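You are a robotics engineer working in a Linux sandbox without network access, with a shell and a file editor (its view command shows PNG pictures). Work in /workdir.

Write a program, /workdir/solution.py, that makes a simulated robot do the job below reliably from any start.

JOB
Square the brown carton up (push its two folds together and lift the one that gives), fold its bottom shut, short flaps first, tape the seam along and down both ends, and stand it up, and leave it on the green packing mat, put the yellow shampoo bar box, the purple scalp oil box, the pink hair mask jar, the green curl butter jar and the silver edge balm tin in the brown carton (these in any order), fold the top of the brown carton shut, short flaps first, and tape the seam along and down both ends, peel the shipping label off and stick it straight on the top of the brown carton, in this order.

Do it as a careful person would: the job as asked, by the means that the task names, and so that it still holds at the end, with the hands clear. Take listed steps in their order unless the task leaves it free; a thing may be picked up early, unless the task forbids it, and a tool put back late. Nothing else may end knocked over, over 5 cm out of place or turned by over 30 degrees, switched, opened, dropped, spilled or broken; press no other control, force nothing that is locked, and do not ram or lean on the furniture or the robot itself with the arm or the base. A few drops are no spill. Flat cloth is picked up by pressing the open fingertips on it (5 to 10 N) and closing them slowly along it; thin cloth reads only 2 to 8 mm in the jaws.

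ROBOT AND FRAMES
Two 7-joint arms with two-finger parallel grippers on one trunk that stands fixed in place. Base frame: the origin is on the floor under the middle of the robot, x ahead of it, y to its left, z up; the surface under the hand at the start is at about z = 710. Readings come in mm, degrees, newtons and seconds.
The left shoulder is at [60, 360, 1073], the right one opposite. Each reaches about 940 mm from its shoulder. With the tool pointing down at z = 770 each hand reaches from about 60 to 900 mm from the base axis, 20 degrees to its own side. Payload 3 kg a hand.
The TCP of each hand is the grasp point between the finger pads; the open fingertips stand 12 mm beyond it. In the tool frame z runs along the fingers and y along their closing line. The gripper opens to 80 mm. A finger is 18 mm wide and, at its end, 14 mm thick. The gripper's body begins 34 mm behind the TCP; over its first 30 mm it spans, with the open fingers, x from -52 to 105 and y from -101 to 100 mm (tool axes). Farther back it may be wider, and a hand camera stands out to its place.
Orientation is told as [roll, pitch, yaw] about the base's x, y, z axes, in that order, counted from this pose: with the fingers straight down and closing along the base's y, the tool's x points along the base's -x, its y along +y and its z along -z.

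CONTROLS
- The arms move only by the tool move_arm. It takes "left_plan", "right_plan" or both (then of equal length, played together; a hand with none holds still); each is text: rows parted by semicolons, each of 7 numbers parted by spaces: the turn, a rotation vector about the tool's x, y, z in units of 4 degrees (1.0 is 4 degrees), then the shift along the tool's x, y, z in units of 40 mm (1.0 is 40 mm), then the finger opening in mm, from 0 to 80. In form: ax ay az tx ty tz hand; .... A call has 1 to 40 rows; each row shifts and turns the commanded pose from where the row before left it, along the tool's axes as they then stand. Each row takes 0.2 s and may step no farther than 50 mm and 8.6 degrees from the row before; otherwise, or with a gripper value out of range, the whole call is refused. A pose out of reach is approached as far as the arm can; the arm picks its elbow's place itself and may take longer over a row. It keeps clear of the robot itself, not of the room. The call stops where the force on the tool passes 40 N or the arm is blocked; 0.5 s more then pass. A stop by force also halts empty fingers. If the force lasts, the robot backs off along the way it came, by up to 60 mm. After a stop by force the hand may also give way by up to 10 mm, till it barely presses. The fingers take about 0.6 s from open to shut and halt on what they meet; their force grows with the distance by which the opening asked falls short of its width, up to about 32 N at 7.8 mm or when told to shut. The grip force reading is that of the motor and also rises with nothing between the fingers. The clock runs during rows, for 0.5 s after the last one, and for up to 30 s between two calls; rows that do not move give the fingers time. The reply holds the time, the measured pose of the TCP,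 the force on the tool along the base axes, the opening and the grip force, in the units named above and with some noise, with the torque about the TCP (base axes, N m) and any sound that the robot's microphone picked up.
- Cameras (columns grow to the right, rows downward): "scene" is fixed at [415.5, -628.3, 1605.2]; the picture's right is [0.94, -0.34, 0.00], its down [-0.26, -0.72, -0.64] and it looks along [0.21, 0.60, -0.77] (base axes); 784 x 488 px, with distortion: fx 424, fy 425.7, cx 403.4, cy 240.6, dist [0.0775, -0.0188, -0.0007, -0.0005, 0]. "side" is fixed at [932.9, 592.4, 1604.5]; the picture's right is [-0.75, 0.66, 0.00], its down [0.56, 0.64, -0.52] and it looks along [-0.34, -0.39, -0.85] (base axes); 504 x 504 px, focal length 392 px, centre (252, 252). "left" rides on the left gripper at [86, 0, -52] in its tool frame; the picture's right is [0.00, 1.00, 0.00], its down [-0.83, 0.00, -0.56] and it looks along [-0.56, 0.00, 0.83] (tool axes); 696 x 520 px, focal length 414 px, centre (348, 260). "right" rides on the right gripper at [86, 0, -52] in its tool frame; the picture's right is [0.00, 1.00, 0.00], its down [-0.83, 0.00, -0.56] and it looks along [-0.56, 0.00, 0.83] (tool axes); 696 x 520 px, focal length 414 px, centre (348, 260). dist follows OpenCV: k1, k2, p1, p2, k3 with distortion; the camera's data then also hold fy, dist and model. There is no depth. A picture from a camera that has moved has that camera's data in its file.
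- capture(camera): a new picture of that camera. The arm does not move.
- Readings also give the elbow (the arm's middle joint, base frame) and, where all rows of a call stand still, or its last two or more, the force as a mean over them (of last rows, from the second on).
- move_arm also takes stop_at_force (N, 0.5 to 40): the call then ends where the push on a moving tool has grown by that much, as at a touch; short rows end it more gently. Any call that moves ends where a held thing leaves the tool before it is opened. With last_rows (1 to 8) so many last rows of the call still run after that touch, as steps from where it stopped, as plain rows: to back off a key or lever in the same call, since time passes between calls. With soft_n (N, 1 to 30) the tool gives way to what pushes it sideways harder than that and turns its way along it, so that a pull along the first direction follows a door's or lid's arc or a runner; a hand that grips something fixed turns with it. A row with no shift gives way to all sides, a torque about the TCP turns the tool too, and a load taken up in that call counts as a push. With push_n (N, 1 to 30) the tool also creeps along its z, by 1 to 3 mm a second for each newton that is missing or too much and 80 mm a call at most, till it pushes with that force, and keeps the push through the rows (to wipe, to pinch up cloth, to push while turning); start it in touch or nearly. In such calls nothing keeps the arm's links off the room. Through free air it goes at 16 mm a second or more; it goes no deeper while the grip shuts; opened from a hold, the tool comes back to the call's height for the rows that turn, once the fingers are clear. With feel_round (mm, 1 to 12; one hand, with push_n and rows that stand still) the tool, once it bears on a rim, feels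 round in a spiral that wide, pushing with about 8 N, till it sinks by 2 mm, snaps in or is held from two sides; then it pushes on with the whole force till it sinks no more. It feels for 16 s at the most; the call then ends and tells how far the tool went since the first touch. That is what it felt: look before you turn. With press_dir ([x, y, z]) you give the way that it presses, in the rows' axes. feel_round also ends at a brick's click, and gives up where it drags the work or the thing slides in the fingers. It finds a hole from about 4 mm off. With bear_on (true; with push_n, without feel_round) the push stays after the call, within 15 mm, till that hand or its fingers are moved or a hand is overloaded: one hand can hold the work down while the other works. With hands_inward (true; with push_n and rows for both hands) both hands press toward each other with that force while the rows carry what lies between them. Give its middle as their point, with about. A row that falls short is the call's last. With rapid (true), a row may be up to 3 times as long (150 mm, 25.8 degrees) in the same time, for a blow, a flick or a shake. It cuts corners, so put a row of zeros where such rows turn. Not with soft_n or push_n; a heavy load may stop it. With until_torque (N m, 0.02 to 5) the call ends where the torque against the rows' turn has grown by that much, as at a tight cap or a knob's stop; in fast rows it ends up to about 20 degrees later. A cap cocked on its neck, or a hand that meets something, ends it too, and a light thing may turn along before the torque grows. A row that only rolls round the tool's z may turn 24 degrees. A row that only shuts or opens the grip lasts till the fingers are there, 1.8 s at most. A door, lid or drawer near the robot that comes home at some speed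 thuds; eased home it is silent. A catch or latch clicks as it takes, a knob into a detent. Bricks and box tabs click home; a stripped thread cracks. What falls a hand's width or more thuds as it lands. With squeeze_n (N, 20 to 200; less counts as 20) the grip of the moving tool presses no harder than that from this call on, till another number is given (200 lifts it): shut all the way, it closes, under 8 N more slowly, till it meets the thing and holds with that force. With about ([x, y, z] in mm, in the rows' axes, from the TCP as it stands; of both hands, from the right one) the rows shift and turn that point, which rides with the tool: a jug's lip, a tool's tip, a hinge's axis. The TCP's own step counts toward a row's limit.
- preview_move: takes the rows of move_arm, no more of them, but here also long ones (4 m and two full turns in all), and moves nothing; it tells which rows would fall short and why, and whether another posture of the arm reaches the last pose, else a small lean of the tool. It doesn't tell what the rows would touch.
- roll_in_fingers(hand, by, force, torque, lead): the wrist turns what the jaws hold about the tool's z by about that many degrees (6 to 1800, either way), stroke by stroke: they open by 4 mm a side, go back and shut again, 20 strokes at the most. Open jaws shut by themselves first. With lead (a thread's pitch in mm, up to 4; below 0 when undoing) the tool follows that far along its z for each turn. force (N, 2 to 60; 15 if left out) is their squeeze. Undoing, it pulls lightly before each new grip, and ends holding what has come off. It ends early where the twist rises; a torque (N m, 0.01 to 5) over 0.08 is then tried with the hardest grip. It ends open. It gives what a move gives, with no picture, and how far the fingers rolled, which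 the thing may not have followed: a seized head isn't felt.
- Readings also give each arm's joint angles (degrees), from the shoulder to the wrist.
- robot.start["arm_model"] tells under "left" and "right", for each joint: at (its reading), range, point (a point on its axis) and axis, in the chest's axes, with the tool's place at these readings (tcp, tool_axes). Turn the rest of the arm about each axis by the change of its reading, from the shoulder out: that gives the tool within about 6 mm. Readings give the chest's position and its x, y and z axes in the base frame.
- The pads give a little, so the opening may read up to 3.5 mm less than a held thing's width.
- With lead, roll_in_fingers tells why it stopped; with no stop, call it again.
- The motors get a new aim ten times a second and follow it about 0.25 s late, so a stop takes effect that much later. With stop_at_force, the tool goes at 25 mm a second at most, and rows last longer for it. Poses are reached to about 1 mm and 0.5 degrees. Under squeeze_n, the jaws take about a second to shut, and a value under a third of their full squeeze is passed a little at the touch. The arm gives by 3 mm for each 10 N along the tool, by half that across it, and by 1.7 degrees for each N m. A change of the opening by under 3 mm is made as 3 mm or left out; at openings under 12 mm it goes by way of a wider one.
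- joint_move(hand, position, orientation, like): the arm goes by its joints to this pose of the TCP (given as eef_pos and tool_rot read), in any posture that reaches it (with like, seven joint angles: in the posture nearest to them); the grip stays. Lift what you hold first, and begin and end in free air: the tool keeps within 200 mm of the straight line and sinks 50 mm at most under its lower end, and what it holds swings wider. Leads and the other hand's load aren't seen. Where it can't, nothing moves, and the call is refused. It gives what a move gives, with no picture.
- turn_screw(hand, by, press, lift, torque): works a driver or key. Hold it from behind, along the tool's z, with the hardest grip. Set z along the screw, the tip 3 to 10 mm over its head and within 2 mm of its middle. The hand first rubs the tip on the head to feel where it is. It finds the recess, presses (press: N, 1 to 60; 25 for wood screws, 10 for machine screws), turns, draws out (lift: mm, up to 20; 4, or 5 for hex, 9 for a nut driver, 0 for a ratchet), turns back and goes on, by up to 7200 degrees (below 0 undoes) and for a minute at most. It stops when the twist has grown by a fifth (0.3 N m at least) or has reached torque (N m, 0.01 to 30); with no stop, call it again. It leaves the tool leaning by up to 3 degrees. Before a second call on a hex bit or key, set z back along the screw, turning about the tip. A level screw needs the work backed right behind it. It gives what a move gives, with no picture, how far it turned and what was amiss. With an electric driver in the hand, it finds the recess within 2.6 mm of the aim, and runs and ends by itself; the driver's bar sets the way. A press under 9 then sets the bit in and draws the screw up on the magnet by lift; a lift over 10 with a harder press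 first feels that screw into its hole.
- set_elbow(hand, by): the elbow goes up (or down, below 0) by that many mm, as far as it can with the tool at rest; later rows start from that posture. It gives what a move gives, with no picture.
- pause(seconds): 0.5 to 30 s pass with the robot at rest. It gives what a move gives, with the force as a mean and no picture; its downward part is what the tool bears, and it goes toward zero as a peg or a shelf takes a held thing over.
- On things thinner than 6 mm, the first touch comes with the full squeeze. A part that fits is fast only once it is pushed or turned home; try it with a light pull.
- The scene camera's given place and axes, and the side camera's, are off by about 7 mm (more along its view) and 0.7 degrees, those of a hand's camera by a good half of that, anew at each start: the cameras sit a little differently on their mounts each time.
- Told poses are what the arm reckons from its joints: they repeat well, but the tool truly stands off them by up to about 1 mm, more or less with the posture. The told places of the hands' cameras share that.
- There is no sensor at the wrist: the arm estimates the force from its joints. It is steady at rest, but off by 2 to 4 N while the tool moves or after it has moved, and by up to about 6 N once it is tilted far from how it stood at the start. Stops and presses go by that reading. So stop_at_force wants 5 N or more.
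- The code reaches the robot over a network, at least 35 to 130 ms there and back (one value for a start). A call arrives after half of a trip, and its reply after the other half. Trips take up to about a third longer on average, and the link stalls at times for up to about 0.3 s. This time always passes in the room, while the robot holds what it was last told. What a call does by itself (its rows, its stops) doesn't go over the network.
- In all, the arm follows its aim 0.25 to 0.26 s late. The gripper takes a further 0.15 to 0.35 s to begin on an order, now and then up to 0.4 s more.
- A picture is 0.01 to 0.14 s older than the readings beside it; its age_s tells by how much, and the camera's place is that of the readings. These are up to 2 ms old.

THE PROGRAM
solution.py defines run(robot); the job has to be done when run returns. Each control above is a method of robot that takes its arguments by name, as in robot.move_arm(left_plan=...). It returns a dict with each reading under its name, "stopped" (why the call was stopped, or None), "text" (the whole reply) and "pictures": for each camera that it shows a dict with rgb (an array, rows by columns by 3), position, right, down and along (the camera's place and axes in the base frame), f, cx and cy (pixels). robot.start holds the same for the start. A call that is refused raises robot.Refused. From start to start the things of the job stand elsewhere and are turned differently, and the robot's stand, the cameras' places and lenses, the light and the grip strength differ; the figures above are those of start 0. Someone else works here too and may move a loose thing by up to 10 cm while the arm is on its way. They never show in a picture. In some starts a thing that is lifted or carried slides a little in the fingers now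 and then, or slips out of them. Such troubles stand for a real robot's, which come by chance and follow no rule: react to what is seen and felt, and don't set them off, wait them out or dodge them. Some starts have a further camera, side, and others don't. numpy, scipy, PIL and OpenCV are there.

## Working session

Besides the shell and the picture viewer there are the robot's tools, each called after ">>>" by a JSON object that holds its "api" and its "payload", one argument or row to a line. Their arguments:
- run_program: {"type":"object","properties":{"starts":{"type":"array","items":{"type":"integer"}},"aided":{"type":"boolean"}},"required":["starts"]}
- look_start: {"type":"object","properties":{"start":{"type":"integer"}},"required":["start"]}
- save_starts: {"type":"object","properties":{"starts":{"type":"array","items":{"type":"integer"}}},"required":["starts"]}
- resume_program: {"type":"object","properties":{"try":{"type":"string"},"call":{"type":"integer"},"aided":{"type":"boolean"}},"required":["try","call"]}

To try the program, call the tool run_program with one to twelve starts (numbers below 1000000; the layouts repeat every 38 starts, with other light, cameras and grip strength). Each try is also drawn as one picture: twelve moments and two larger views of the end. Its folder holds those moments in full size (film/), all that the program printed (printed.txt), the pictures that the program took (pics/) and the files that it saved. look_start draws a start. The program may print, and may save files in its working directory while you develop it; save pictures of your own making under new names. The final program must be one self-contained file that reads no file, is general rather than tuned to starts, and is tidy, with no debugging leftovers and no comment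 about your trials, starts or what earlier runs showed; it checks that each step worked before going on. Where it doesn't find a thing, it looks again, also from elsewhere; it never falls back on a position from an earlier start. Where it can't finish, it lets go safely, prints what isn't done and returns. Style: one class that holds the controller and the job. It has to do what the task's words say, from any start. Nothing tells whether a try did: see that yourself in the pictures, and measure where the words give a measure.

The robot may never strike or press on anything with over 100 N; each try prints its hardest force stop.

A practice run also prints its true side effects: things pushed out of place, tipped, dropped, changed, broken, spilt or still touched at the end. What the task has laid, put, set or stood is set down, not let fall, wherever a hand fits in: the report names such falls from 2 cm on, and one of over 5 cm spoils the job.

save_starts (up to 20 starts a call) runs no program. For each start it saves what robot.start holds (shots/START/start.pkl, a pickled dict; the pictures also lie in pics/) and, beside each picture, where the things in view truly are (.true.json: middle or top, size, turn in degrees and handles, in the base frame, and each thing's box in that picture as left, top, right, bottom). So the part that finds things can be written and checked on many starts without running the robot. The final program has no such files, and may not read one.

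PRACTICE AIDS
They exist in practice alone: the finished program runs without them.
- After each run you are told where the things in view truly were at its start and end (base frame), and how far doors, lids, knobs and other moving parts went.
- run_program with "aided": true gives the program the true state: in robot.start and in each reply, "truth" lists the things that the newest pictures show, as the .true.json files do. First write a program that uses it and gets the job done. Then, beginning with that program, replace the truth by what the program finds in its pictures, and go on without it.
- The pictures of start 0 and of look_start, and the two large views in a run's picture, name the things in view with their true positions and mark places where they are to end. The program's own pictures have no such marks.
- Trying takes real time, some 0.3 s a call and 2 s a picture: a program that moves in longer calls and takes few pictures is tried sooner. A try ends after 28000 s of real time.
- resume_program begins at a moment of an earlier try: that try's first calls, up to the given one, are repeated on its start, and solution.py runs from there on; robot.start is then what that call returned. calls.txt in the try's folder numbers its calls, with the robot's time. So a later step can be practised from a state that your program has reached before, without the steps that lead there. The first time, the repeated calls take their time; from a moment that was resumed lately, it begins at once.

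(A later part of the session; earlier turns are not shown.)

```bash
cd /workdir; ls; mkdir -p v/src_1320 && cp src/* v/src_1320/; wc -l src/*; cat runs/092_start179/log.txt | head -120
```

```text
dev
pics
runs
shots
solution.py
src
start0
v
  240 src/a_geo.py
  490 src/b_vision.py
 1059 src/c_job.py
    4 src/y_run.py
   75 src/z_dev.py
 1868 total
   2 #1 survey:971         [469,430,1090] F[-1,1,-1] M-0.22 o79.9 | [470,-369,1090] F[1,0,1] M0.05 o79.9 C[644,168,714] y-92 t0 
   5 #3 survey:972         [470,130,1090] F[-1,1,0] M-0.02 o79.9 | [470,-370,1090] F[2,0,1] M0.18 o79.9 C[644,168,714] y-92 t0 lw=2 
   7 #5 survey:971         [469,431,1090] F[-1,-1,0] M-0.28 o79.9 | [470,-369,1090] F[1,-1,1] M0.09 o79.9 C[644,168,714] y-92 t0 
  10 #7 survey:972         [469,431,1090] F[0,-1,0] M-0.26 o79.9 | [470,-29,1091] F[1,-1,0] M0.06 o79.9 C[644,168,714] y-92 t0 rw=2 
  15 #9 survey:982         [480,401,1030] F[0,1,0] M0.03 o79.9 | [471,-29,1090] F[0,-1,0] M-0.01 o79.9 C[644,168,714] y-92 t0 lw=2 rw=2 
  17 #10 seek:1026          [480,400,1030] F[0,0,-1] M-0.19 o79.9 | [621,-145,985] F[0,-1,0] M0.09 o79.9 C[644,168,714] y-92 t0 rw=2 
SEEK 5 tape gun 1 [698,-147,739] -2 tilt 0 () err [-0.0,1.0]
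  19 #12 seek:1026          [480,400,1030] F[0,-1,-1] M-0.04 o79.9 | [621,-295,985] F[1,-1,0] M0.01 o79.9 C[644,168,714] y-92 t0 rw=2 
SEEK 6 label 1 [592,-295,785] -5 tilt 0 () err [-0.1,0.1]
MAT [661.6,154.8] [660.0, 155.0, 712.0]
  21 #14 step_back:920      [480,400,1030] F[0,-1,-1] M-0.04 o79.9 | [620,-295,990] F[0,-2,-1] M-0.11 o79.9 C[644,168,714] y-92 t0 lw=2 rw=2 
  24 #15 step_back:921      [614,328,1030] F[-1,1,0] M-0.15 o79.9 | [615,-142,1030] F[1,-2,1] M0.05 o79.9 C[644,168,714] y-92 t0 lw=2 rw=2 
LOOK 8 flat [643,89] -0.8 skew 0 off [-2,-4] -0 C[644,168,714] y-92 t0 lw=2 rw=2
  27 #18 align_flat:1100    [644,181,784] F[-1,-1,1] M-0.16 o30.0 | [643,-2,784] F[0,-1,1] M0.01 o30.4 C[644,168,714] y-92 t0 lw=2 rw=2 
  28 #19 align_flat:1101    [644,181,741] F[-1,0,0] M-0.15 o30.0 | [643,-3,740] F[0,-2,0] M0.07 o30.4 C[644,168,714] y-92 t0 lw=2 rw=2 
  30 #20 align_flat:1102    [644,181,735] F[-3,1,7] M-0.1 o30.0 | [643,-2,737] F[-4,-5,12] M0.19 o30.4 C[645,169,714] y-92 t0 lw=2 rw=2 
  32 #21 align_flat:1104    [640,245,735] F[-2,-3,12] M-0.3 o30.0 | [643,62,737] F[1,-6,12] M0.24 o30.4 C[642,233,714] y-91 t0 lw=2 rw=2 
  33 #22 align_flat:1105    [639,247,785] F[-1,0,-1] M-0.13 o30.0 | [640,63,784] F[1,-1,0] M0.12 o30.4 C[641,233,714] y-91 t0 lw=2 rw=2 
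  35 #23 step_back:920      [639,247,990] F[0,-1,0] M-0.16 o30.0 | [641,64,990] F[0,0,-1] M-0.05 o30.4 C[641,233,714] y-91 t0 lw=2 rw=2 
  36 #24 step_back:921      [609,390,1031] F[-1,1,0] M-0.15 o79.5 | [611,-80,1031] F[1,-1,0] M0.23 o79.9 C[641,233,714] y-91 t0 lw=2 rw=2 
LOOK 10 flat [642,156] 0.5 skew 0 off [2,1] 0 C[641,233,714] y-91 t0 lw=2 rw=2
  39 #27 square_up:1128     [640,355,760] F[-2,0,1] M-0.23 o39.6 | [644,-40,762] F[1,-3,0] M0.12 o39.9 C[641,233,714] y-91 t0 lw=2 rw=2 
  41 #28 square_up:1129     [639,355,725] F[0,0,0] M-0.26 o39.6 | [643,-39,726] F[0,-1,1] M0.08 o39.9 C[641,233,714] y-91 t0 lw=2 rw=2 stopped in row 4 (left hand): the force on the tool passed its limit at 40 N (the readings are from after the stop); the commanded pose is now the measured one
      q [2,41,-1,116,22,24,-109] [31,52,-1,92,-9,40,-53]
  42 #29 square_up:1129     [639,355,726] F[0,0,2] M-0.27 o39.6 | [643,-39,726] F[-1,-1,2] M0.02 o39.9 C[641,233,714] y-91 t0 lw=2 rw=2 
  44 #30 square_up:1130     [641,347,726] F[-1,10,5] M-0.24 o39.6 | [644,-32,726] F[0,-10,2] M-0.01 o39.9 C[637,231,714] y-89 t0 lw=2 rw=2 
  47 #31 square_up:1131     [641,346,726] F[-1,27,3] M-0.05 o39.6 | [646,-30,753] F[0,-27,4] M0.02 o39.9 C[637,230,714] y-89 t0 lw=12 rw=12 
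  50 #32 square_up:1132     [640,348,725] F[0,5,2] M-0.12 o39.6 | [644,-14,804] F[1,-8,0] M-0.05 o39.9 C[637,233,720] y-89 t3 lw=25 rw=25 
  58 #33 square_up:1136     [643,147,890] F[-1,6,2] M-0.1 o39.6 | [644,-30,869] F[0,-7,-1] M0.02 o39.9 C[638,73,799] y-90 t55 lw=135 rw=135 
  62 #34 square_up:1138     [643,147,890] F[-1,6,3] M-0.07 o39.6 | [644,-30,868] F[0,-6,0] M0.02 o39.9 C[638,73,799] y-90 t55 lw=135 rw=135 
  68 #35 square_up:1139     [641,245,735] F[-1,0,4] M-0.43 o39.6 | [643,-14,873] F[-1,-1,-2] M-0.06 o39.9 C[639,110,714] y-89 t0 lw=88 rw=88 
  69 #36 square_up:1141     [642,253,740] F[-2,0,2] M-0.16 o39.6 | [644,-29,882] F[0,0,1] M0.07 o39.9 C[639,110,714] y-89 t0 lw=88 rw=88 
  70 #37 square_up:1142     [641,272,819] F[-2,1,3] M-0.24 o39.6 | [643,-79,922] F[-1,-1,2] M-0.07 o39.9 C[639,110,714] y-89 t0 lw=88 rw=88 
  72 #38 step_back:920      [641,273,988] F[-2,2,2] M-0.25 o39.6 | [644,-78,990] F[-1,-2,-1] M-0.15 o39.9 C[639,110,714] y-89 t0 lw=88 rw=88 
  73 #39 step_back:921      [613,342,1029] F[0,0,2] M-0.03 o79.5 | [612,-126,1030] F[1,-1,0] M0.02 o79.9 C[639,110,714] y-89 t0 lw=88 rw=88 
LOOK 12 lying [636,107] -0.2 skew -2 off [-6,-1] -1 C[639,110,714] y-89 t0 lw=88 rw=88
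  79 #42 stand_bottom_up:1155 [479,104,946] F[-3,-4,4] M0.76 o49.5 | [481,-399,1032] F[2,0,0] M0.05 o79.9 C[639,110,714] y-89 t0 lw=88 rw=88 
  81 #43 stand_bottom_up:1156 [529,103,866] F[-4,-3,3] M0.71 o49.5 | [481,-400,1031] F[1,-1,0] M0.05 o79.9 C[639,110,714] y-89 t0 lw=88 rw=88 
  83 #44 pinch_flap:1146    [529,103,867] F[-4,-2,6] M0.63 o3.3 | [481,-400,1031] F[1,-1,0] M0.04 o79.9 C[639,110,714] y-89 t0 lw=88 rw=88 
  88 #45 stand_bottom_up:1163 [707,90,955] F[-1,-2,-1] M-0.17 o3.3 | [481,-400,1031] F[2,-1,1] M0.12 o79.9 C[555,100,840] y-90 t88 lw=87 rw=87 
  90 #46 set_down:870       [708,90,950] F[-1,-2,0] M-0.02 o3.3 | [481,-400,1031] F[2,-1,1] M0.16 o79.9 C[554,101,840] y-90 t90 lw=86 rw=86 stopped in row 3 (left hand): the force on the tool changed by as much as was asked; the commanded pose now lies on the row's line, as far along as the tool got
  91 #47 stand_bottom_up:1165 [708,90,950] F[-1,-2,0] M-0.06 o40.3 | [481,-400,1031] F[2,-1,1] M0.15 o79.9 C[554,102,838] y-90 t90 lw=86 rw=86 
  92 #48 stand_bottom_up:1166 [657,110,1011] F[-1,-2,0] M-0.15 o40.3 | [481,-399,1031] F[1,-1,1] M0.05 o79.9 C[554,102,838] y-90 t90 lw=86 rw=86 
  95 #49 stand_bottom_up:1168 [450,491,1101] F[0,-2,-1] M-0.21 o40.3 | [481,-399,1031] F[0,0,1] M0.15 o79.9 C[554,102,838] y-90 t90 lw=86 
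  97 #50 step_back:921      [599,329,1030] F[-1,1,0] M-0.29 o79.9 | [601,-140,1029] F[0,-3,0] M-0.06 o79.9 C[554,102,838] y-90 t90 lw=86 rw=86 
LOOK 14 ('bottom', 0, 0) [630,98] 92.5 skew 1 off [0,4] 2 C[554,102,838] y-90 t90 lw=86 rw=86
 101 #53 fold_shorts:1183   [643,284,1020] F[-1,1,0] M-0.28 o79.9 | [660,-86,1019] F[1,-2,1] M0.2 o79.9 C[554,102,838] y-90 t90 lw=86 rw=86 
 103 #54 fold_shorts:1184   [642,284,930] F[0,0,0] M0.02 o79.9 | [660,-86,929] F[1,0,0] M0.1 o79.9 C[554,102,838] y-90 t90 lw=86 rw=86 
 107 #55 fold_shorts:1185   [645,226,856] F[-2,-5,2] M-0.34 o79.9 | [658,-27,857] F[2,1,4] M0.03 o79.9 C[556,95,838] y-89 t90 lbf=150 lw=92 rbf=155 rw=92 
 111 #56 fold_shorts:1186   [645,226,856] F[-2,-4,2] M-0.34 o79.9 | [658,-28,857] F[2,1,4] M0.04 o79.9 C[556,95,838] y-89 t90 lbf=150 lw=92 rbf=155 rw=92 
 114 #57 fold_shorts:1187   [644,241,931] F[-1,-1,1] M-0.24 o79.9 | [658,-43,929] F[0,-1,0] M0.09 o79.9 C[552,101,838] y-88 t90 lbf=88 lw=89 rbf=91 rw=89 
 115 #58 fold_shorts:1188   [644,242,1010] F[0,1,-1] M0.0 o79.9 | [658,-43,1009] F[1,-1,0] M0.19 o79.9 C[552,101,838] y-88 t90 lbf=88 lw=89 rbf=91 rw=89 
 118 #59 step_back:921      [599,333,1030] F[-1,-1,1] M-0.11 o79.9 | [600,-137,1030] F[0,-1,0] M0.1 o79.9 C[552,101,838] y-88 t90 lbf=88 lw=89 rbf=91 rw=89 
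LOOK 16 ('bottom', 90, 0) [627,103] 93.5 skew -1 off [-2,4] 1 C[552,101,838] y-88 t90 lbf=88 lw=89 rbf=91 rw=89
 122 #62 pinch_longs:1194   [699,162,1018] F[0,0,0] M-0.1 o50.2 | [555,43,1018] F[1,-2,0] M0.22 o49.8 C[552,101,838] y-88 t90 lbf=88 lw=89 rbf=91 rw=89 
 124 #63 pinch_longs:1195   [700,162,950] F[0,0,0] M-0.28 o50.2 | [554,43,951] F[1,0,0] M0.07 o49.8 C[552,101,838] y-88 t90 lbf=88 lw=89 rbf=91 rw=89 
 125 #64 pinch_longs:1196   [700,162,951] F[1,0,-1] M-0.24 o3.3 | [554,43,951] F[-1,-1,0] M0.1 o3.0 C[550,101,838] y-86 t90 lbf=88 lw=87 rbf=91 rw=87 
 128 #65 swivel:1203        [585,152,951] F[-1,-1,1] M-0.45 o3.3 | [695,-3,950] F[-1,-2,3] M0.28 o3.0 C[636,-3,839] y0 t90 lbf=88 lw=88 rbf=91 rw=88 
 130 #66 let_go_of_longs:1208 [585,152,951] F[-1,-1,1] M-0.18 o43.6 | [694,-3,949] F[0,-2,0] M-0.04 o44.6 C[636,-3,838] y0 t90 lbf=88 lw=88 rbf=91 rw=88 
 131 #67 let_go_of_longs:1209 [585,152,1020] F[-1,0,-1] M-0.19 o43.6 | [695,-3,1020] F[0,-1,-2] M0.27 o44.6 C[636,-3,838] y0 t90 lbf=88 lw=88 rbf=91 rw=88 
 134 #68 step_back:921      [609,310,1030] F[-1,0,0] M-0.43 o79.5 | [610,-161,1030] F[-1,-1,2] M0.0 o79.9 C[636,-3,838] y0 t90 lbf=88 lw=88 rbf=91 
LOOK 18 ('bottom', 90, 0) [636,73] -1.2 skew 2 off [-4,-2] -1 C[636,-3,838] y0 t90 lbf=88 lw=88 rbf=91
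 136 #71 fold_longs:1241    [638,185,1015] F[-1,1,1] M-0.28 o79.5 | [634,-40,1014] F[1,-2,1] M0.17 o79.9 C[636,-3,838] y0 t90 lbf=88 lw=88 rbf=91 rw=88 
 137 #72 fold_longs:1242    [637,185,946] F[-1,1,1] M-0.27 o79.5 | [634,-40,944] F[1,-3,0] M0.02 o79.9 C[636,-3,838] y0 t90 lbf=88 lw=88 rbf=91 rw=88 
 139 #73 fold_longs:1243    [638,142,941] F[-1,8,4] M0.0 o79.5 | [636,3,941] F[1,-9,3] M0.08 o79.9 C[635,-4,838] y-1 t90 bbf=28 fbf=26 lbf=88 lw=88 rbf=91 rw=88 
 141 #74 fold_longs:1246    [637,101,905] F[0,3,11] M-0.08 o79.5 | [637,43,905] F[0,-6,9] M-0.01 o79.9 C[635,-2,838] y-1 t90 bbf=90 fbf=90 lbf=90 lw=87 rbf=91 rw=87 
 146 #75 fold_longs:1255    [637,101,905] F[0,3,11] M-0.08 o79.5 | [637,43,905] F[0,-6,9] M-0.01 o79.9 C[635,-2,838] y-1 t90 bbf=90 fbf=90 lbf=90 lw=87 rbf=91 rw=87 
 149 #76 fold_longs:1256    [637,132,996] F[-1,0,1] M-0.16 o79.5 | [636,13,995] F[1,-3,0] M0.18 o79.9 C[634,-1,838] y-1 t90 bbf=51 fbf=52 lbf=89 lw=87 rbf=91 rw=87 
 150 #77 step_back:921      [605,307,1031] F[0,0,1] M-0.17 o79.5 | [607,-162,1030] F[1,-2,0] M0.11 o79.9 C[634,-1,838] y-1 t90 bbf=51 fbf=52 lbf=89 lw=87 rbf=91 
LOOK 20 ('bottom', 90, 52) [637,74] -2.7 skew 2 off [0,2] -2 C[634,-1,838] y-1 t90 bbf=51 fbf=52 lbf=89 lw=87 rbf=91
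 154 #80 seek:1026          [606,308,1030] F[-1,0,1] M-0.25 o79.5 | [669,-147,984] F[0,-1,1] M0.03 o79.9 C[634,-1,838] y-1 t90 bbf=51 fbf=52 lbf=89 rbf=91 rw=87 
 156 #82 seek:1036          [605,308,1031] F[-1,0,1] M-0.16 o79.5 | [649,-78,984] F[1,-1,1] M0.17 o79.9 C[634,-1,838] y-1 t90 bbf=51 fbf=52 lbf=89 lw=87 rbf=91 rw=87 
SEEK 22 tape gun 2 [698,-148,739] -2 tilt 0 () err [0.4,-0.1]
 159 #84 grab:1316          [605,308,1031] F[-2,0,1] M-0.19 o79.5 | [647,-153,776] F[0,-1,1] M0.13 o50.2 C[634,-1,838] y-1 t90 bbf=51 fbf=52 
 161 #85 grab:1317          [606,308,1031] F[-2,0,2] M-0.26 o79.5 | [658,-164,739] F[-1,-1,1] M0.12 o50.2 C[634,-1,838] y-1 t90 bbf=51 fbf=52 
 163 #86 grab:1319          [605,308,1031] F[-2,0,2] M-0.28 o79.5 | [659,-162,743] F[1,0,8] M0.15 o23.8 C[634,-1,838] y-1 t90 bbf=51 fbf=52 G[699,-145,742] t9 
 165 #87 grab:1325          [606,307,1030] F[-2,0,2] M-0.32 o79.5 | [657,-164,778] F[-2,0,-3] M0.15 o21.8 C[634,-1,838] y-1 t90 bbf=51 fbf=52 G[698,-148,774] t16 
 168 #88 tape_seam:1380     [550,77,984] F[-1,0,1] M-0.05 o67.7 | [658,-164,779] F[-1,-1,-4] M0.31 o21.8 C[634,-1,838] y-1 t90 bbf=51 fbf=52 lbf=89 lw=87 G[698,-148,775] t16 
 169 #89 tape_seam:1383     [550,78,941] F[0,-1,3] M0.17 o67.7 | [658,-164,779] F[0,-1,-5] M0.38 o21.8 C[634,-1,838] y-1 t90 bbf=51 fbf=52 lbf=89 lw=87 G[698,-149,775] t16 
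 170 #90 tape_seam:1383     [550,78,938] F[1,-1,3] M0.04 o62.7 | [658,-164,779] F[0,-1,-5] M0.36 o21.8 C[634,-1,838] y-1 t90 bbf=55 fbf=55 lbf=89 lw=87 G[698,-149,775] t16 
 172 #91 tape_seam:1383     [550,78,935] F[1,0,4] M0.06 o58.7 | [658,-164,779] F[0,-1,-5] M0.36 o21.8 C[634,-1,838] y-1 t90 bbf=58 fbf=58 lbf=89 lw=87 G[698,-149,775] t16 
 173 #92 tape_seam:1383     [550,78,931] F[0,-1,4] M-0.09 o53.8 | [658,-164,779] F[0,-1,-5] M0.36 o21.8 C[634,-2,838] y-1 t90 bbf=63 fbf=63 lbf=89 lw=87 G[698,-149,775] t16 
 174 #93 tape_seam:1383     [549,78,927] F[0,-2,5] M-0.03 o48.8 | [658,-164,779] F[0,-1,-5] M0.38 o21.8 C[634,-1,839] y-1 t90 bbf=67 fbf=68 lbf=89 lw=87 G[698,-149,775] t16 
 175 #94 tape_seam:1383     [550,78,922] F[0,-1,6] M-0.02 o44.9 | [658,-164,779] F[0,-1,-5] M0.36 o21.8 C[634,-2,838] y-1 t90 bbf=73 fbf=73 lbf=89 lw=87 G[698,-149,775] t16 
 177 #95 bear_down:830      [550,77,905] F[0,-1,14] M0.11 o39.3 | [657,-164,779] F[0,-1,-5] M0.38 o21.8 C[634,-2,838] y-1 t90 bbf=90 fbf=90 lbf=90 lw=87 G[698,-149,775] t16 
 178 #96 bear_down:836      [550,77,905] F[-2,-1,20] M0.17 o39.3 | [657,-164,779] F[0,-1,-5] M0.38 o21.8 C[634,-2,838] y-1 t90 bbf=90 fbf=90 lbf=90 lw=87 G[698,-149,775] t16 
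 186 #97 tape_seam:1386     [550,78,905] F[-1,-2,21] M0.15 o39.6 | [807,65,1028] F[2,-5,-4] M0.23 o21.8 C[634,-2,838] y-1 t90 bbf=90 fbf=90 lbf=90 lw=87 G[824,62,988] t90 
 187 #98 dab:1369           [550,78,905] F[0,-2,20] M0.13 o39.6 | [797,64,1023] F[2,-5,-3] M0.31 o21.8 C[634,-2,838] y-1 t90 bbf=90 fbf=90 lbf=90 lw=87 G[814,62,983] t90 
 188 #99 dab:1369           [550,77,905] F[-2,-2,20] M0.1 o39.6 | [782,64,1024] F[9,-4,-4] M-0.86 o22.4 C[634,-2,838] y-1 t90 bbf=90 fbf=90 lbf=90 lw=87 G[801,62,984] t90 heard: rip
 190 #100 dab:1369           [550,77,905] F[-2,-2,19] M-0.01 o39.6 | [798,64,1023] F[3,-5,-4] M0.24 o21.8 C[634,-2,838] y-1 t90 bbf=90 fbf=90 lbf=90 lw=87 G[815,62,982] t90 
 190 #101 dab:1369           [550,77,905] F[-2,-2,19] M0.0 o39.6 | [798,64,1037] F[3,-4,-4] M0.3 o21.8 C[634,-2,838] y-1 t90 bbf=90 fbf=90 lbf=90 lw=87 G[815,62,997] t90 
 191 #102 dab:1369           [550,77,905] F[-3,-2,19] M0.14 o39.6 | [783,64,1039] F[9,-5,-4] M-0.93 o22.1 C[634,-2,839] y-1 t90 bbf=90 fbf=90 lbf=90 lw=87 G[802,61,999] t90 heard: rip
 192 #103 dab:1369           [550,77,905] F[-2,-2,19] M0.11 o39.6 | [798,64,1038] F[3,-4,-4] M0.38 o21.8 C[634,-2,838] y-1 t90 bbf=90 fbf=90 lbf=90 lw=87 G[815,62,997] t90 
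 193 #104 dab:1369           [550,77,905] F[-2,-2,19] M0.1 o39.6 | [798,65,1056] F[2,-5,-3] M0.25 o21.8 C[634,-2,838] y-1 t90 bbf=90 fbf=90 lbf=90 lw=87 G[815,62,1015] t90 
 194 #105 dab:1369           [549,77,905] F[-4,-1,20] M0.08 o39.6 | [783,64,1057] F[9,-4,-4] M-0.89 o22.1 C[634,-2,839] y-1 t90 bbf=90 fbf=90 lbf=90 lw=87 G[802,62,1017] t90 heard: rip
 194 #106 dab:1369           [550,77,905] F[-2,-2,19] M-0.14 o39.6 | [798,65,1056] F[2,-5,-4] M0.18 o21.8 C[634,-2,838] y-1 t90 bbf=90 fbf=90 lbf=90 lw=87 G[815,62,1014] t90 
 196 #107 tape_seam:1393     [550,77,905] F[-2,-2,19] M-0.12 o39.6 | [770,66,1096] F[3,-4,-4] M0.26 o21.8 C[634,-2,838] y-1 t90 bbf=90 fbf=90 lbf=90 lw=87 G[787,63,1055] t90 
 198 #108 tape_seam:1396     [550,77,905] F[-2,-2,18] M-0.15 o39.6 | [768,66,1085] F[4,-5,9] M0.43 o21.8 C[634,-2,838] y-1 t90 bbf=90 fbf=90 lbf=90 lw=87 G[785,64,1044] t90 heard: rip
 200 #109 tape_seam:1396     [550,77,905] F[-2,-2,18] M-0.14 o39.6 | [768,66,1085] F[4,-5,7] M0.42 o21.8 C[634,-2,838] y-1 t90 bbf=90 fbf=90 lbf=90 lw=87 G[785,64,1044] t90 
 204 #110 tape_seam:1401     [550,77,905] F[-2,-2,18] M-0.14 o39.6 | [648,74,1088] F[4,-3,8] M0.03 o21.8 C[634,-2,838] y-1 t90 bbf=90 fbf=90 lbf=90 lw=87 G[671,72,1049] t90 heard: rip, rip, rip
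 210 #111 tape_seam:1402     [680,260,974] F[-2,0,1] M-0.19 o39.9 | [648,74,1088] F[3,-4,9] M0.07 o21.8 C[634,-2,838] y-1 t90 bbf=90 fbf=90 lbf=90 rbf=91 rw=87 G[671,72,1049] t90 
 217 #112 tape_seam:1403     [680,259,974] F[-1,0,1] M-0.14 o39.9 | [467,78,1071] F[3,-5,3] M-0.19 o21.8 C[634,-2,838] y-1 t90 bbf=90 lbf=90 lw=87 rbf=91 rw=87 G[505,76,1047] t90 heard: rip, rip, rip, rip
 218 #113 tape_seam:1404     [671,90,944] F[0,4,1] M-0.16 o79.9 | [467,77,1071] F[2,-6,4] M-0.18 o21.8 C[634,-2,838] y-1 t90 bbf=90 fbf=90 lbf=90 rbf=91 rw=87 G[505,75,1047] t89 
 220 #114 bear_down:830      [671,89,905] F[-3,2,12] M-0.17 o79.9 | [466,77,1071] F[4,-6,3] M-0.15 o21.8 C[634,-2,838] y-1 t90 bbf=90 fbf=90 lbf=90 rbf=91 rw=87 G[504,76,1047] t89 
 222 #115 bear_down:836      [672,89,905] F[-5,2,15] M-0.15 o79.9 | [466,77,1071] F[4,-6,3] M-0.16 o21.8 C[634,-2,838] y-1 t90 bbf=90 fbf=90 lbf=90 rbf=91 rw=87 G[504,76,1047] t89 
 227 #116 tape_seam:1406     [672,88,905] F[-5,2,15] M-0.14 o79.9 | [340,78,957] F[2,-5,-3] M0.28 o21.8 C[634,-2,838] y-1 t90 bbf=90 fbf=90 lbf=90 rbf=91 rw=87 G[384,77,965] t90 
 230 #117 tape_seam:1407     [675,89,905] F[4,0,12] M-0.13 o79.5 | [352,78,923] F[-8,-6,-2] M1.07 o21.8 C[639,-2,838] y-1 t90 bbf=90 fbf=90 lbf=90 rbf=91 rw=87 G[397,78,930] t90 heard: rip, rip
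 233 #118 tape_seam:1410     [674,89,905] F[2,0,13] M-0.15 o79.5 | [412,79,999] F[2,-5,-3] M0.46 o22.1 C[639,-2,838] y-1 t90 bbf=90 fbf=90 lbf=90 rbf=91 rw=87 G[454,77,983] t89 
 234 #119 tape_seam:1410     [674,89,905] F[2,1,13] M-0.16 o79.5 | [423,78,1006] F[1,-6,-4] M0.75 o22.1 C[639,-2,838] y-1 t90 bbf=90 fbf=90 lbf=90 rbf=91 rw=87 G[463,77,987] t89 heard: snap
 236 #120 tape_seam:1416     [674,89,905] F[2,1,13] M-0.15 o79.5 | [391,80,1025] F[3,-4,-4] M0.23 o22.1 C[639,-2,838] y-1 t90 bbf=90 fbf=90 lbf=90 rbf=91 rw=87 G[432,79,1007] t89 
 239 #121 tape_seam:1417     [671,289,1022] F[-1,1,1] M-0.29 o79.9 | [391,80,1026] F[4,-4,-4] M0.25 o22.1 C[638,-2,838] y-1 t90 bbf=90 fbf=90 lbf=90 lw=87 rbf=91 G[432,79,1007] t89 
 242 #122 put_gun_back:1335  [671,289,1022] F[-2,1,2] M-0.49 o79.9 | [356,17,918] F[0,-3,-3] M0.3 o22.1 C[638,-2,838] y-1 t90 bbf=90 lbf=90 lw=87 rbf=91 G[399,17,907] t63 
      elbow [116,-298,1389] [4,0,45,149,122,31,-28]
 244 #123 put_gun_back:1335  [672,289,1022] F[-2,1,0] M-0.35 o79.9 | [322,-69,844] F[0,-3,-3] M0.24 o21.8 C[638,-2,838] y-1 t90 bbf=90 lbf=90 lw=87 rbf=91 G[367,-65,840] t37 
      elbow [146,-290,1380] [7,6,45,152,124,9,-48]
 246 #124 put_gun_back:1335  [671,289,1022] F[-2,1,2] M-0.4 o79.9 | [487,-107,812] F[1,-2,-3] M0.33 o21.8 C[638,-2,838] y-1 t90 bbf=90 fbf=90 lbf=90 lw=87 G[531,-97,809] t14 
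      elbow [209,-249,1342] [38,20,-3,144,30,4,17]
 248 #125 put_gun_back:1335  [671,289,1022] F[-1,1,2] M-0.35 o79.9 | [658,-164,785] F[0,-2,-5] M0.21 o21.8 C[638,-2,838] y-1 t90 bbf=90 fbf=90 G[700,-148,782] t12 
      elbow [259,-176,1255] [52,43,-31,116,8,17,23]
 250 #126 raise_elbow:866    [672,289,1022] F[-1,0,2] M-0.3 o79.9 | [658,-164,785] F[0,-2,-4] M0.19 o21.8 C[638,-2,838] y-1 t90 bbf=90 fbf=90 G[700,-148,782] t12 right hand out of reach, approached as far as the arm can: row 1
```

```bash
cd /workdir; cat runs/092_start179/log.txt | tail -n +120 | cut -c1-260; ls runs/092_start179 runs/092_start179/pics | head -80
```

```text
 250 #126 raise_elbow:866    [672,289,1022] F[-1,0,2] M-0.3 o79.9 | [658,-164,785] F[0,-2,-4] M0.19 o21.8 C[638,-2,838] y-1 t90 bbf=90 fbf=90 G[700,-148,782] t12 right hand out of reach, approached as far as the arm can: row 1
      elbow [281,-221,1269] [38,39,-19,115,-17,18,40]
 250 #127 put_down:878       [671,289,1022] F[-1,0,3] M-0.29 o79.9 | [659,-164,760] F[-1,-1,-4] M0.18 o21.8 C[638,-2,838] y-1 t90 bbf=90 fbf=90 G[700,-148,757] t12 
 252 #128 put_down:879       [671,289,1022] F[-1,0,2] M-0.3 o79.9 | [659,-164,748] F[0,-2,-4] M0.4 o21.8 C[638,-2,838] y-1 t90 bbf=90 fbf=90 G[700,-149,745] t11 stopped in row 5 (right hand): the force on the tool changed by as much as was asked; the commanded
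 254 #129 put_down:880       [671,289,1022] F[-1,0,2] M-0.29 o79.9 | [659,-164,749] F[0,-2,1] M0.16 o51.8 C[638,-2,838] y-1 t90 bbf=90 fbf=90 
 255 #130 put_down:881       [671,289,1022] F[0,0,2] M-0.13 o79.9 | [659,-164,785] F[0,-1,0] M-0.07 o51.8 C[638,-2,838] y-1 t90 bbf=90 fbf=90 
 256 #131 step_back:920      [672,289,1022] F[-1,0,2] M-0.3 o79.9 | [660,-163,990] F[0,-1,-1] M-0.29 o51.8 C[638,-2,838] y-1 t90 bbf=90 fbf=90 lbf=90 rbf=91 
 259 #132 step_back:921      [606,308,1031] F[0,-1,0] M-0.22 o79.9 | [608,-160,1031] F[1,-3,2] M0.04 o79.9 C[638,-2,838] y-1 t90 bbf=90 fbf=90 lbf=90 lw=87 rbf=91 
LOOK 24 ('bottom', 90, 90) [640,74] -2.2 skew 2 off [3,0] 0 C[638,-2,838] y-1 t90 bbf=90 fbf=90 lbf=90 lw=87 rbf=91
 263 #135 seam_is_taped:1431 [739,70,988] F[0,-1,0] M0.06 o79.9 | [608,-160,1031] F[1,-3,1] M0.01 o79.9 C[638,-2,838] y-1 t90 bbf=90 fbf=90 lbf=90 rbf=91 rw=87 
 266 #137 step_back:921      [609,309,1030] F[0,0,2] M-0.17 o79.9 | [611,-160,1031] F[1,-3,1] M-0.02 o79.9 C[638,-2,838] y-1 t90 bbf=90 fbf=90 lbf=90 lw=87 rbf=91 
 269 #138 seam_is_taped:1431 [495,79,1024] F[-1,0,1] M-0.06 o79.9 | [611,-160,1031] F[0,-3,1] M-0.08 o79.9 C[638,-2,838] y-1 t90 bbf=90 fbf=90 lbf=90 lw=87 rbf=91 
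 272 #140 step_back:921      [609,309,1030] F[0,0,2] M-0.17 o79.9 | [611,-160,1031] F[0,-2,0] M-0.08 o79.9 C[638,-2,838] y-1 t90 bbf=90 fbf=90 lbf=90 lw=87 rbf=91 
 276 #141 seek:1026          [609,309,1030] F[-1,0,2] M-0.36 o79.9 | [668,-147,986] F[-1,-1,0] M-0.24 o79.9 C[638,-2,838] y-1 t90 bbf=90 fbf=90 lbf=90 rbf=91 rw=87 
 277 #142 seek:1026          [609,308,1030] F[-1,0,2] M-0.29 o79.9 | [668,-148,984] F[0,-2,1] M-0.1 o79.9 C[638,-2,838] y-1 t90 bbf=90 fbf=90 lbf=90 rbf=91 rw=87 
      JM [-5,3,6,122,16,56,-98][30,32,-16,85,12,80,12] -> [-5,3,6,122,16,56,-98] [17,31,1,86,4,79,17] 1.2
 279 #144 seek:1036          [609,309,1030] F[-1,0,2] M-0.27 o79.9 | [651,-86,986] F[1,-2,2] M0.01 o79.9 C[638,-2,838] y-1 t90 bbf=90 fbf=90 lbf=90 lw=87 rbf=91 rw=87 
SEEK 28 tape gun 2 [701,-157,740] -2 tilt 1 () err [-0.0,-0.6]
 283 #146 stand_upright:1468 [641,132,955] F[-2,2,1] M-0.18 o79.9 | [634,-59,978] F[0,-4,2] M-0.15 o79.9 C[638,-2,838] y-1 t90 bbf=90 fbf=90 lbf=90 lw=87 rbf=91 rw=87 
 285 #147 stand_upright:1469 [641,132,910] F[0,1,2] M-0.11 o79.9 | [634,-29,877] F[1,-4,0] M0.11 o79.9 C[638,-2,838] y-1 t90 bbf=90 fbf=90 lbf=90 lw=87 rbf=91 
 286 #148 stand_upright:1471 [641,133,905] F[-3,2,6] M-0.32 o79.9 | [635,-20,878] F[2,-6,0] M-0.08 o79.9 C[638,-2,838] y-1 t90 bbf=90 fbf=90 lbf=90 lw=87 rbf=91 
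 290 #149 stand_upright:1474 [644,194,900] F[-1,0,7] M-0.51 o79.9 | [637,46,922] F[2,-3,-1] M0.11 o79.9 C[638,50,880] y-1 t109 bbf=90 fbf=90 lbf=90 lw=87 rbf=91 
 294 #150 stand_upright:1475 [646,269,831] F[-2,2,4] M-0.1 o79.9 | [637,45,921] F[1,-2,0] M0.12 o79.9 C[638,50,880] y-1 t109 bbf=90 btf=3 fbf=90 lbf=90 rbf=91 
 297 #151 stand_upright:1476 [646,269,831] F[-2,2,5] M-0.1 o79.9 | [640,118,940] F[1,-4,0] M0.09 o79.9 C[639,116,906] y-2 t129 bbf=90 btf=3 fbf=90 lbf=90 rbf=91 
 298 #152 stand_upright:1477 [646,269,831] F[-2,2,5] M-0.19 o79.9 | [638,79,971] F[1,-4,0] M0.03 o79.9 C[639,116,906] y-2 t129 bbf=90 btf=3 fbf=90 lbf=90 rbf=91 
 301 #153 stand_upright:1478 [647,305,787] F[-2,1,4] M-0.33 o79.9 | [639,79,972] F[0,-4,-1] M-0.05 o79.9 C[641,181,907] y-2 t150 bbf=90 btf=2 fbf=90 lbf=90 rbf=90 
 305 #154 stand_upright:1483 [647,305,787] F[-2,2,4] M-0.28 o79.9 | [616,24,869] F[4,-6,2] M0.12 o79.9 C[642,181,907] y-2 t151 bbf=90 btf=2 fbf=90 lbf=90 rbf=90 
 307 #155 stand_upright:1484 [647,305,787] F[-2,2,4] M-0.3 o79.9 | [638,79,876] F[3,-6,-1] M-0.14 o79.9 C[643,181,907] y-2 t151 bbf=90 btf=2 fbf=90 lbf=90 rbf=90 
 310 #156 pinch_flap:1146    [647,305,787] F[-2,1,4] M-0.29 o79.9 | [638,80,876] F[3,-6,0] M-0.17 o0.0 C[632,223,867] y-3 t180 bbf=90 fbf=90 lbf=90 rbf=90 rw=87 
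TROUBLE the right hand missed the flap [('stand_upright', 1485), ('pinch_flap', 1148)]
 311 #157 draw_clear:885     [647,305,787] F[-2,1,4] M-0.28 o79.9 | [638,80,876] F[3,-6,0] M-0.17 o0.0 C[632,223,867] y-3 t180 bbf=90 fbf=90 lbf=90 rbf=90 rw=87 
 313 #158 draw_clear:893     [647,305,787] F[-2,1,4] M-0.29 o79.9 | [638,79,876] F[3,-6,0] M-0.16 o30.0 C[632,223,867] y-3 t180 bbf=90 fbf=90 lbf=90 rbf=90 rw=87 
 314 #159 draw_clear:894     [648,326,808] F[-1,1,3] M-0.34 o79.9 | [628,52,872] F[3,-6,0] M0.07 o30.0 C[632,223,867] y-3 t180 bbf=90 fbf=90 lbf=90 rbf=90 rw=87 
 315 #160 draw_clear:895     [648,326,990] F[-2,1,2] M-0.08 o79.9 | [628,51,992] F[3,-5,-1] M0.03 o30.0 C[632,223,867] y-3 t180 bbf=90 fbf=90 lbf=90 rbf=90 rw=87 
 320 #161 step_back:921      [610,309,1031] F[0,1,0] M-0.17 o79.9 | [610,-161,1032] F[-1,-2,0] M-0.03 o79.9 C[632,223,867] y-3 t180 bbf=90 fbf=90 lbf=90 lw=87 rbf=90 rw=87 
LOOK 30 ('bottom', 90, 90) [638,192] -3.5 skew 0 off [-2,118] -1 C[632,223,867] y-3 t180 bbf=90 fbf=90 lbf=90 lw=87 rbf=90 rw=87
UNDONE stand_upright
 322 #164 stand_upright:1468 [642,250,956] F[-1,0,1] M-0.24 o79.9 | [629,59,978] F[1,-4,1] M0.1 o79.9 C[632,223,867] y-3 t180 bbf=90 fbf=90 lbf=90 lw=87 rbf=90 rw=87 
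 324 #165 stand_upright:1469 [642,250,910] F[-2,2,3] M-0.41 o79.9 | [630,90,878] F[0,-4,3] M0.1 o79.9 C[632,224,867] y-3 t180 fbf=90 lbf=90 rbf=90 rw=87 
 325 #166 stand_upright:1471 [641,250,904] F[-1,1,3] M-0.31 o79.9 | [631,98,878] F[1,-5,3] M0.14 o79.9 C[633,230,867] y-3 t180 fbf=90 ftf=2 lbf=90 rbf=90 rw=87 
 329 #167 stand_upright:1474 [645,311,897] F[-2,-1,1] M-0.4 o79.9 | [635,164,922] F[1,-3,0] M0.09 o79.9 C[633,232,867] y-3 t180 bbf=90 fbf=90 ftf=2 lbf=90 rbf=90 rw=87 
 333 #168 stand_upright:1475 [650,388,831] F[-1,2,2] M-0.24 o79.9 | [634,164,922] F[2,-3,0] M0.08 o79.9 C[633,232,867] y-3 t180 bbf=90 fbf=90 ftf=2 lbf=90 rbf=90 
 336 #169 stand_upright:1476 [650,388,832] F[-1,2,2] M-0.13 o79.9 | [639,236,940] F[1,-3,2] M0.05 o79.9 C[633,232,867] y-3 t180 bbf=90 fbf=90 ftf=2 lbf=90 lw=87 rbf=90 rw=87 
 337 #170 stand_upright:1477 [650,387,832] F[-1,2,2] M-0.18 o79.9 | [637,197,972] F[2,-4,1] M0.28 o79.9 C[633,232,867] y-3 t180 bbf=90 fbf=90 ftf=2 lbf=90 rbf=90 rw=87 
 340 #171 stand_upright:1478 [651,424,787] F[-1,1,3] M-0.34 o79.9 | [637,197,972] F[2,-4,1] M0.28 o79.9 C[633,232,867] y-3 t180 bbf=90 fbf=90 ftf=2 lbf=90 rbf=90 rw=87 
 344 #172 stand_upright:1483 [651,424,787] F[-2,1,3] M-0.34 o79.9 | [614,142,872] F[4,-7,7] M0.16 o79.2 C[618,250,871] y-16 t175 bbf=90 fbf=90 ftf=49 lbf=90 rbf=90 
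 346 #173 stand_upright:1484 [651,424,787] F[-2,1,4] M-0.29 o79.9 | [636,196,878] F[3,-9,5] M0.05 o79.5 C[640,312,867] y-14 t180 bbf=90 fbf=90 ftf=45 lbf=90 rbf=90 
 348 #174 pinch_flap:1146    [651,424,787] F[-2,1,4] M-0.29 o79.9 | [636,197,876] F[2,-8,-1] M0.06 o0.0 C[643,320,867] y-15 t180 bbf=90 fbf=90 ftf=23 lbf=90 rbf=90 
TROUBLE the right hand missed the flap [('stand_upright', 1485), ('pinch_flap', 1148)]
 349 #175 draw_clear:885     [651,424,787] F[-2,1,4] M-0.28 o79.9 | [636,197,876] F[2,-8,-1] M0.06 o0.0 C[643,320,867] y-15 t180 bbf=90 fbf=90 ftf=23 lbf=90 rbf=90 
 351 #176 draw_clear:893     [651,424,787] F[-2,1,4] M-0.29 o79.9 | [636,197,876] F[2,-8,-1] M0.06 o30.0 C[643,320,867] y-15 t180 bbf=90 fbf=90 ftf=23 lbf=90 rbf=90 
 352 #177 draw_clear:894     [653,444,808] F[-1,1,3] M-0.21 o79.9 | [624,170,873] F[3,-6,1] M0.02 o30.0 C[643,320,867] y-15 t180 bbf=90 fbf=90 ftf=23 lbf=90 lw=87 rbf=90 
 354 #178 draw_clear:895     [653,444,991] F[-1,1,4] M-0.14 o79.9 | [625,170,992] F[4,-6,0] M-0.02 o30.0 C[643,320,867] y-15 t180 fbf=90 ftf=23 lbf=90 lw=87 rbf=90 
 358 #179 step_back:921      [608,427,1031] F[-1,0,1] M-0.08 o79.9 | [608,-43,1032] F[0,-1,1] M0.06 o79.9 C[643,320,867] y-15 t180 bbf=90 fbf=90 ftf=23 lbf=90 lw=87 rbf=90 
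 361 #182 step_back:921      [538,427,1031] F[-1,0,2] M-0.28 o79.9 | [538,-43,1032] F[1,-2,0] M0.23 o79.9 C[643,320,867] y-15 t180 bbf=90 fbf=90 ftf=23 lbf=90 lw=87 rbf=90 
 364 #185 step_back:921      [648,427,1030] F[0,0,0] M-0.2 o79.9 | [648,-42,1032] F[1,-1,1] M0.24 o79.9 C[643,320,867] y-15 t180 bbf=90 fbf=90 ftf=23 lbf=90 lw=87 rbf=90 rw=87 
 368 #188 draw_clear:885     [648,427,1030] F[0,-1,0] M-0.19 o79.9 | [648,-42,1032] F[1,-1,1] M0.24 o79.9 C[643,320,867] y-15 t180 bbf=90 fbf=90 ftf=23 lbf=90 lw=87 rbf=90 rw=87 
 369 #189 draw_clear:893     [648,427,1030] F[0,-1,0] M-0.2 o79.9 | [648,-42,1032] F[1,-1,1] M0.24 o79.9 C[643,320,867] y-15 t180 bbf=90 fbf=90 ftf=23 lbf=90 lw=87 rbf=90 rw=87 
 370 #190 draw_clear:894     [648,435,1060] F[0,0,0] M-0.19 o79.9 | [648,-50,1060] F[-1,-2,-1] M0.05 o79.9 C[643,320,867] y-15 t180 bbf=90 fbf=90 ftf=23 lbf=90 lw=87 rbf=90 rw=87 
runs/092_start179:
001_survey_left.pkl
001_survey_left.png
002_survey_left.pkl
002_survey_left.png
003_survey_right.pkl
003_survey_right.png
004_survey_right.pkl
004_survey_right.png
005_seek_right.pkl
005_seek_right.png
006_seek_right.pkl
006_seek_right.png
007_see-carton_left.pkl
007_see-carton_left.png
008_see-carton_right.pkl
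008_see-carton_right.png
009_see-carton_left.pkl
009_see-carton_left.png
010_see-carton_right.pkl
010_see-carton_right.png
011_see-carton_left.pkl
011_see-carton_left.png
012_see-carton_right.pkl
012_see-carton_right.png
013_see-carton_left.pkl
013_see-carton_left.png
014_see-carton_right.pkl
014_see-carton_right.png
015_see-carton_left.pkl
015_see-carton_left.png
016_see-carton_right.pkl
016_see-carton_right.png
017_see-carton_left.pkl
017_see-carton_left.png
018_see-carton_right.pkl
018_see-carton_right.png
019_see-carton_left.pkl
019_see-carton_left.png
020_see-carton_right.pkl
020_see-carton_right.png
021_seek_right.pkl
021_seek_right.png
022_seek_right.pkl
022_seek_right.png
023_see-carton_left.pkl
023_see-carton_left.png
024_see-carton_right.pkl
024_see-carton_right.png
025_seam-is-taped_left.pkl
025_seam-is-taped_left.png
026_seam-is-taped_left.pkl
026_seam-is-taped_left.png
027_seek_right.pkl
027_seek_right.png
028_seek_right.pkl
028_seek_right.png
029_see-carton_left.pkl
029_see-carton_left.png
030_see-carton_right.pkl
030_see-carton_right.png
031_see-carton_left.pkl
031_see-carton_left.png
032_see-carton_right.pkl
032_see-carton_right.png
033_see-carton_left.pkl
033_see-carton_left.png
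034_see-carton_right.pkl
034_see-carton_right.png
035_see-carton_left.pkl
035_see-carton_left.png
036_see-carton_right.pkl
036_see-carton_right.png
037_end_scene.pkl
037_end_scene.png
calls.txt
film
film.png
log.txt
pics
```

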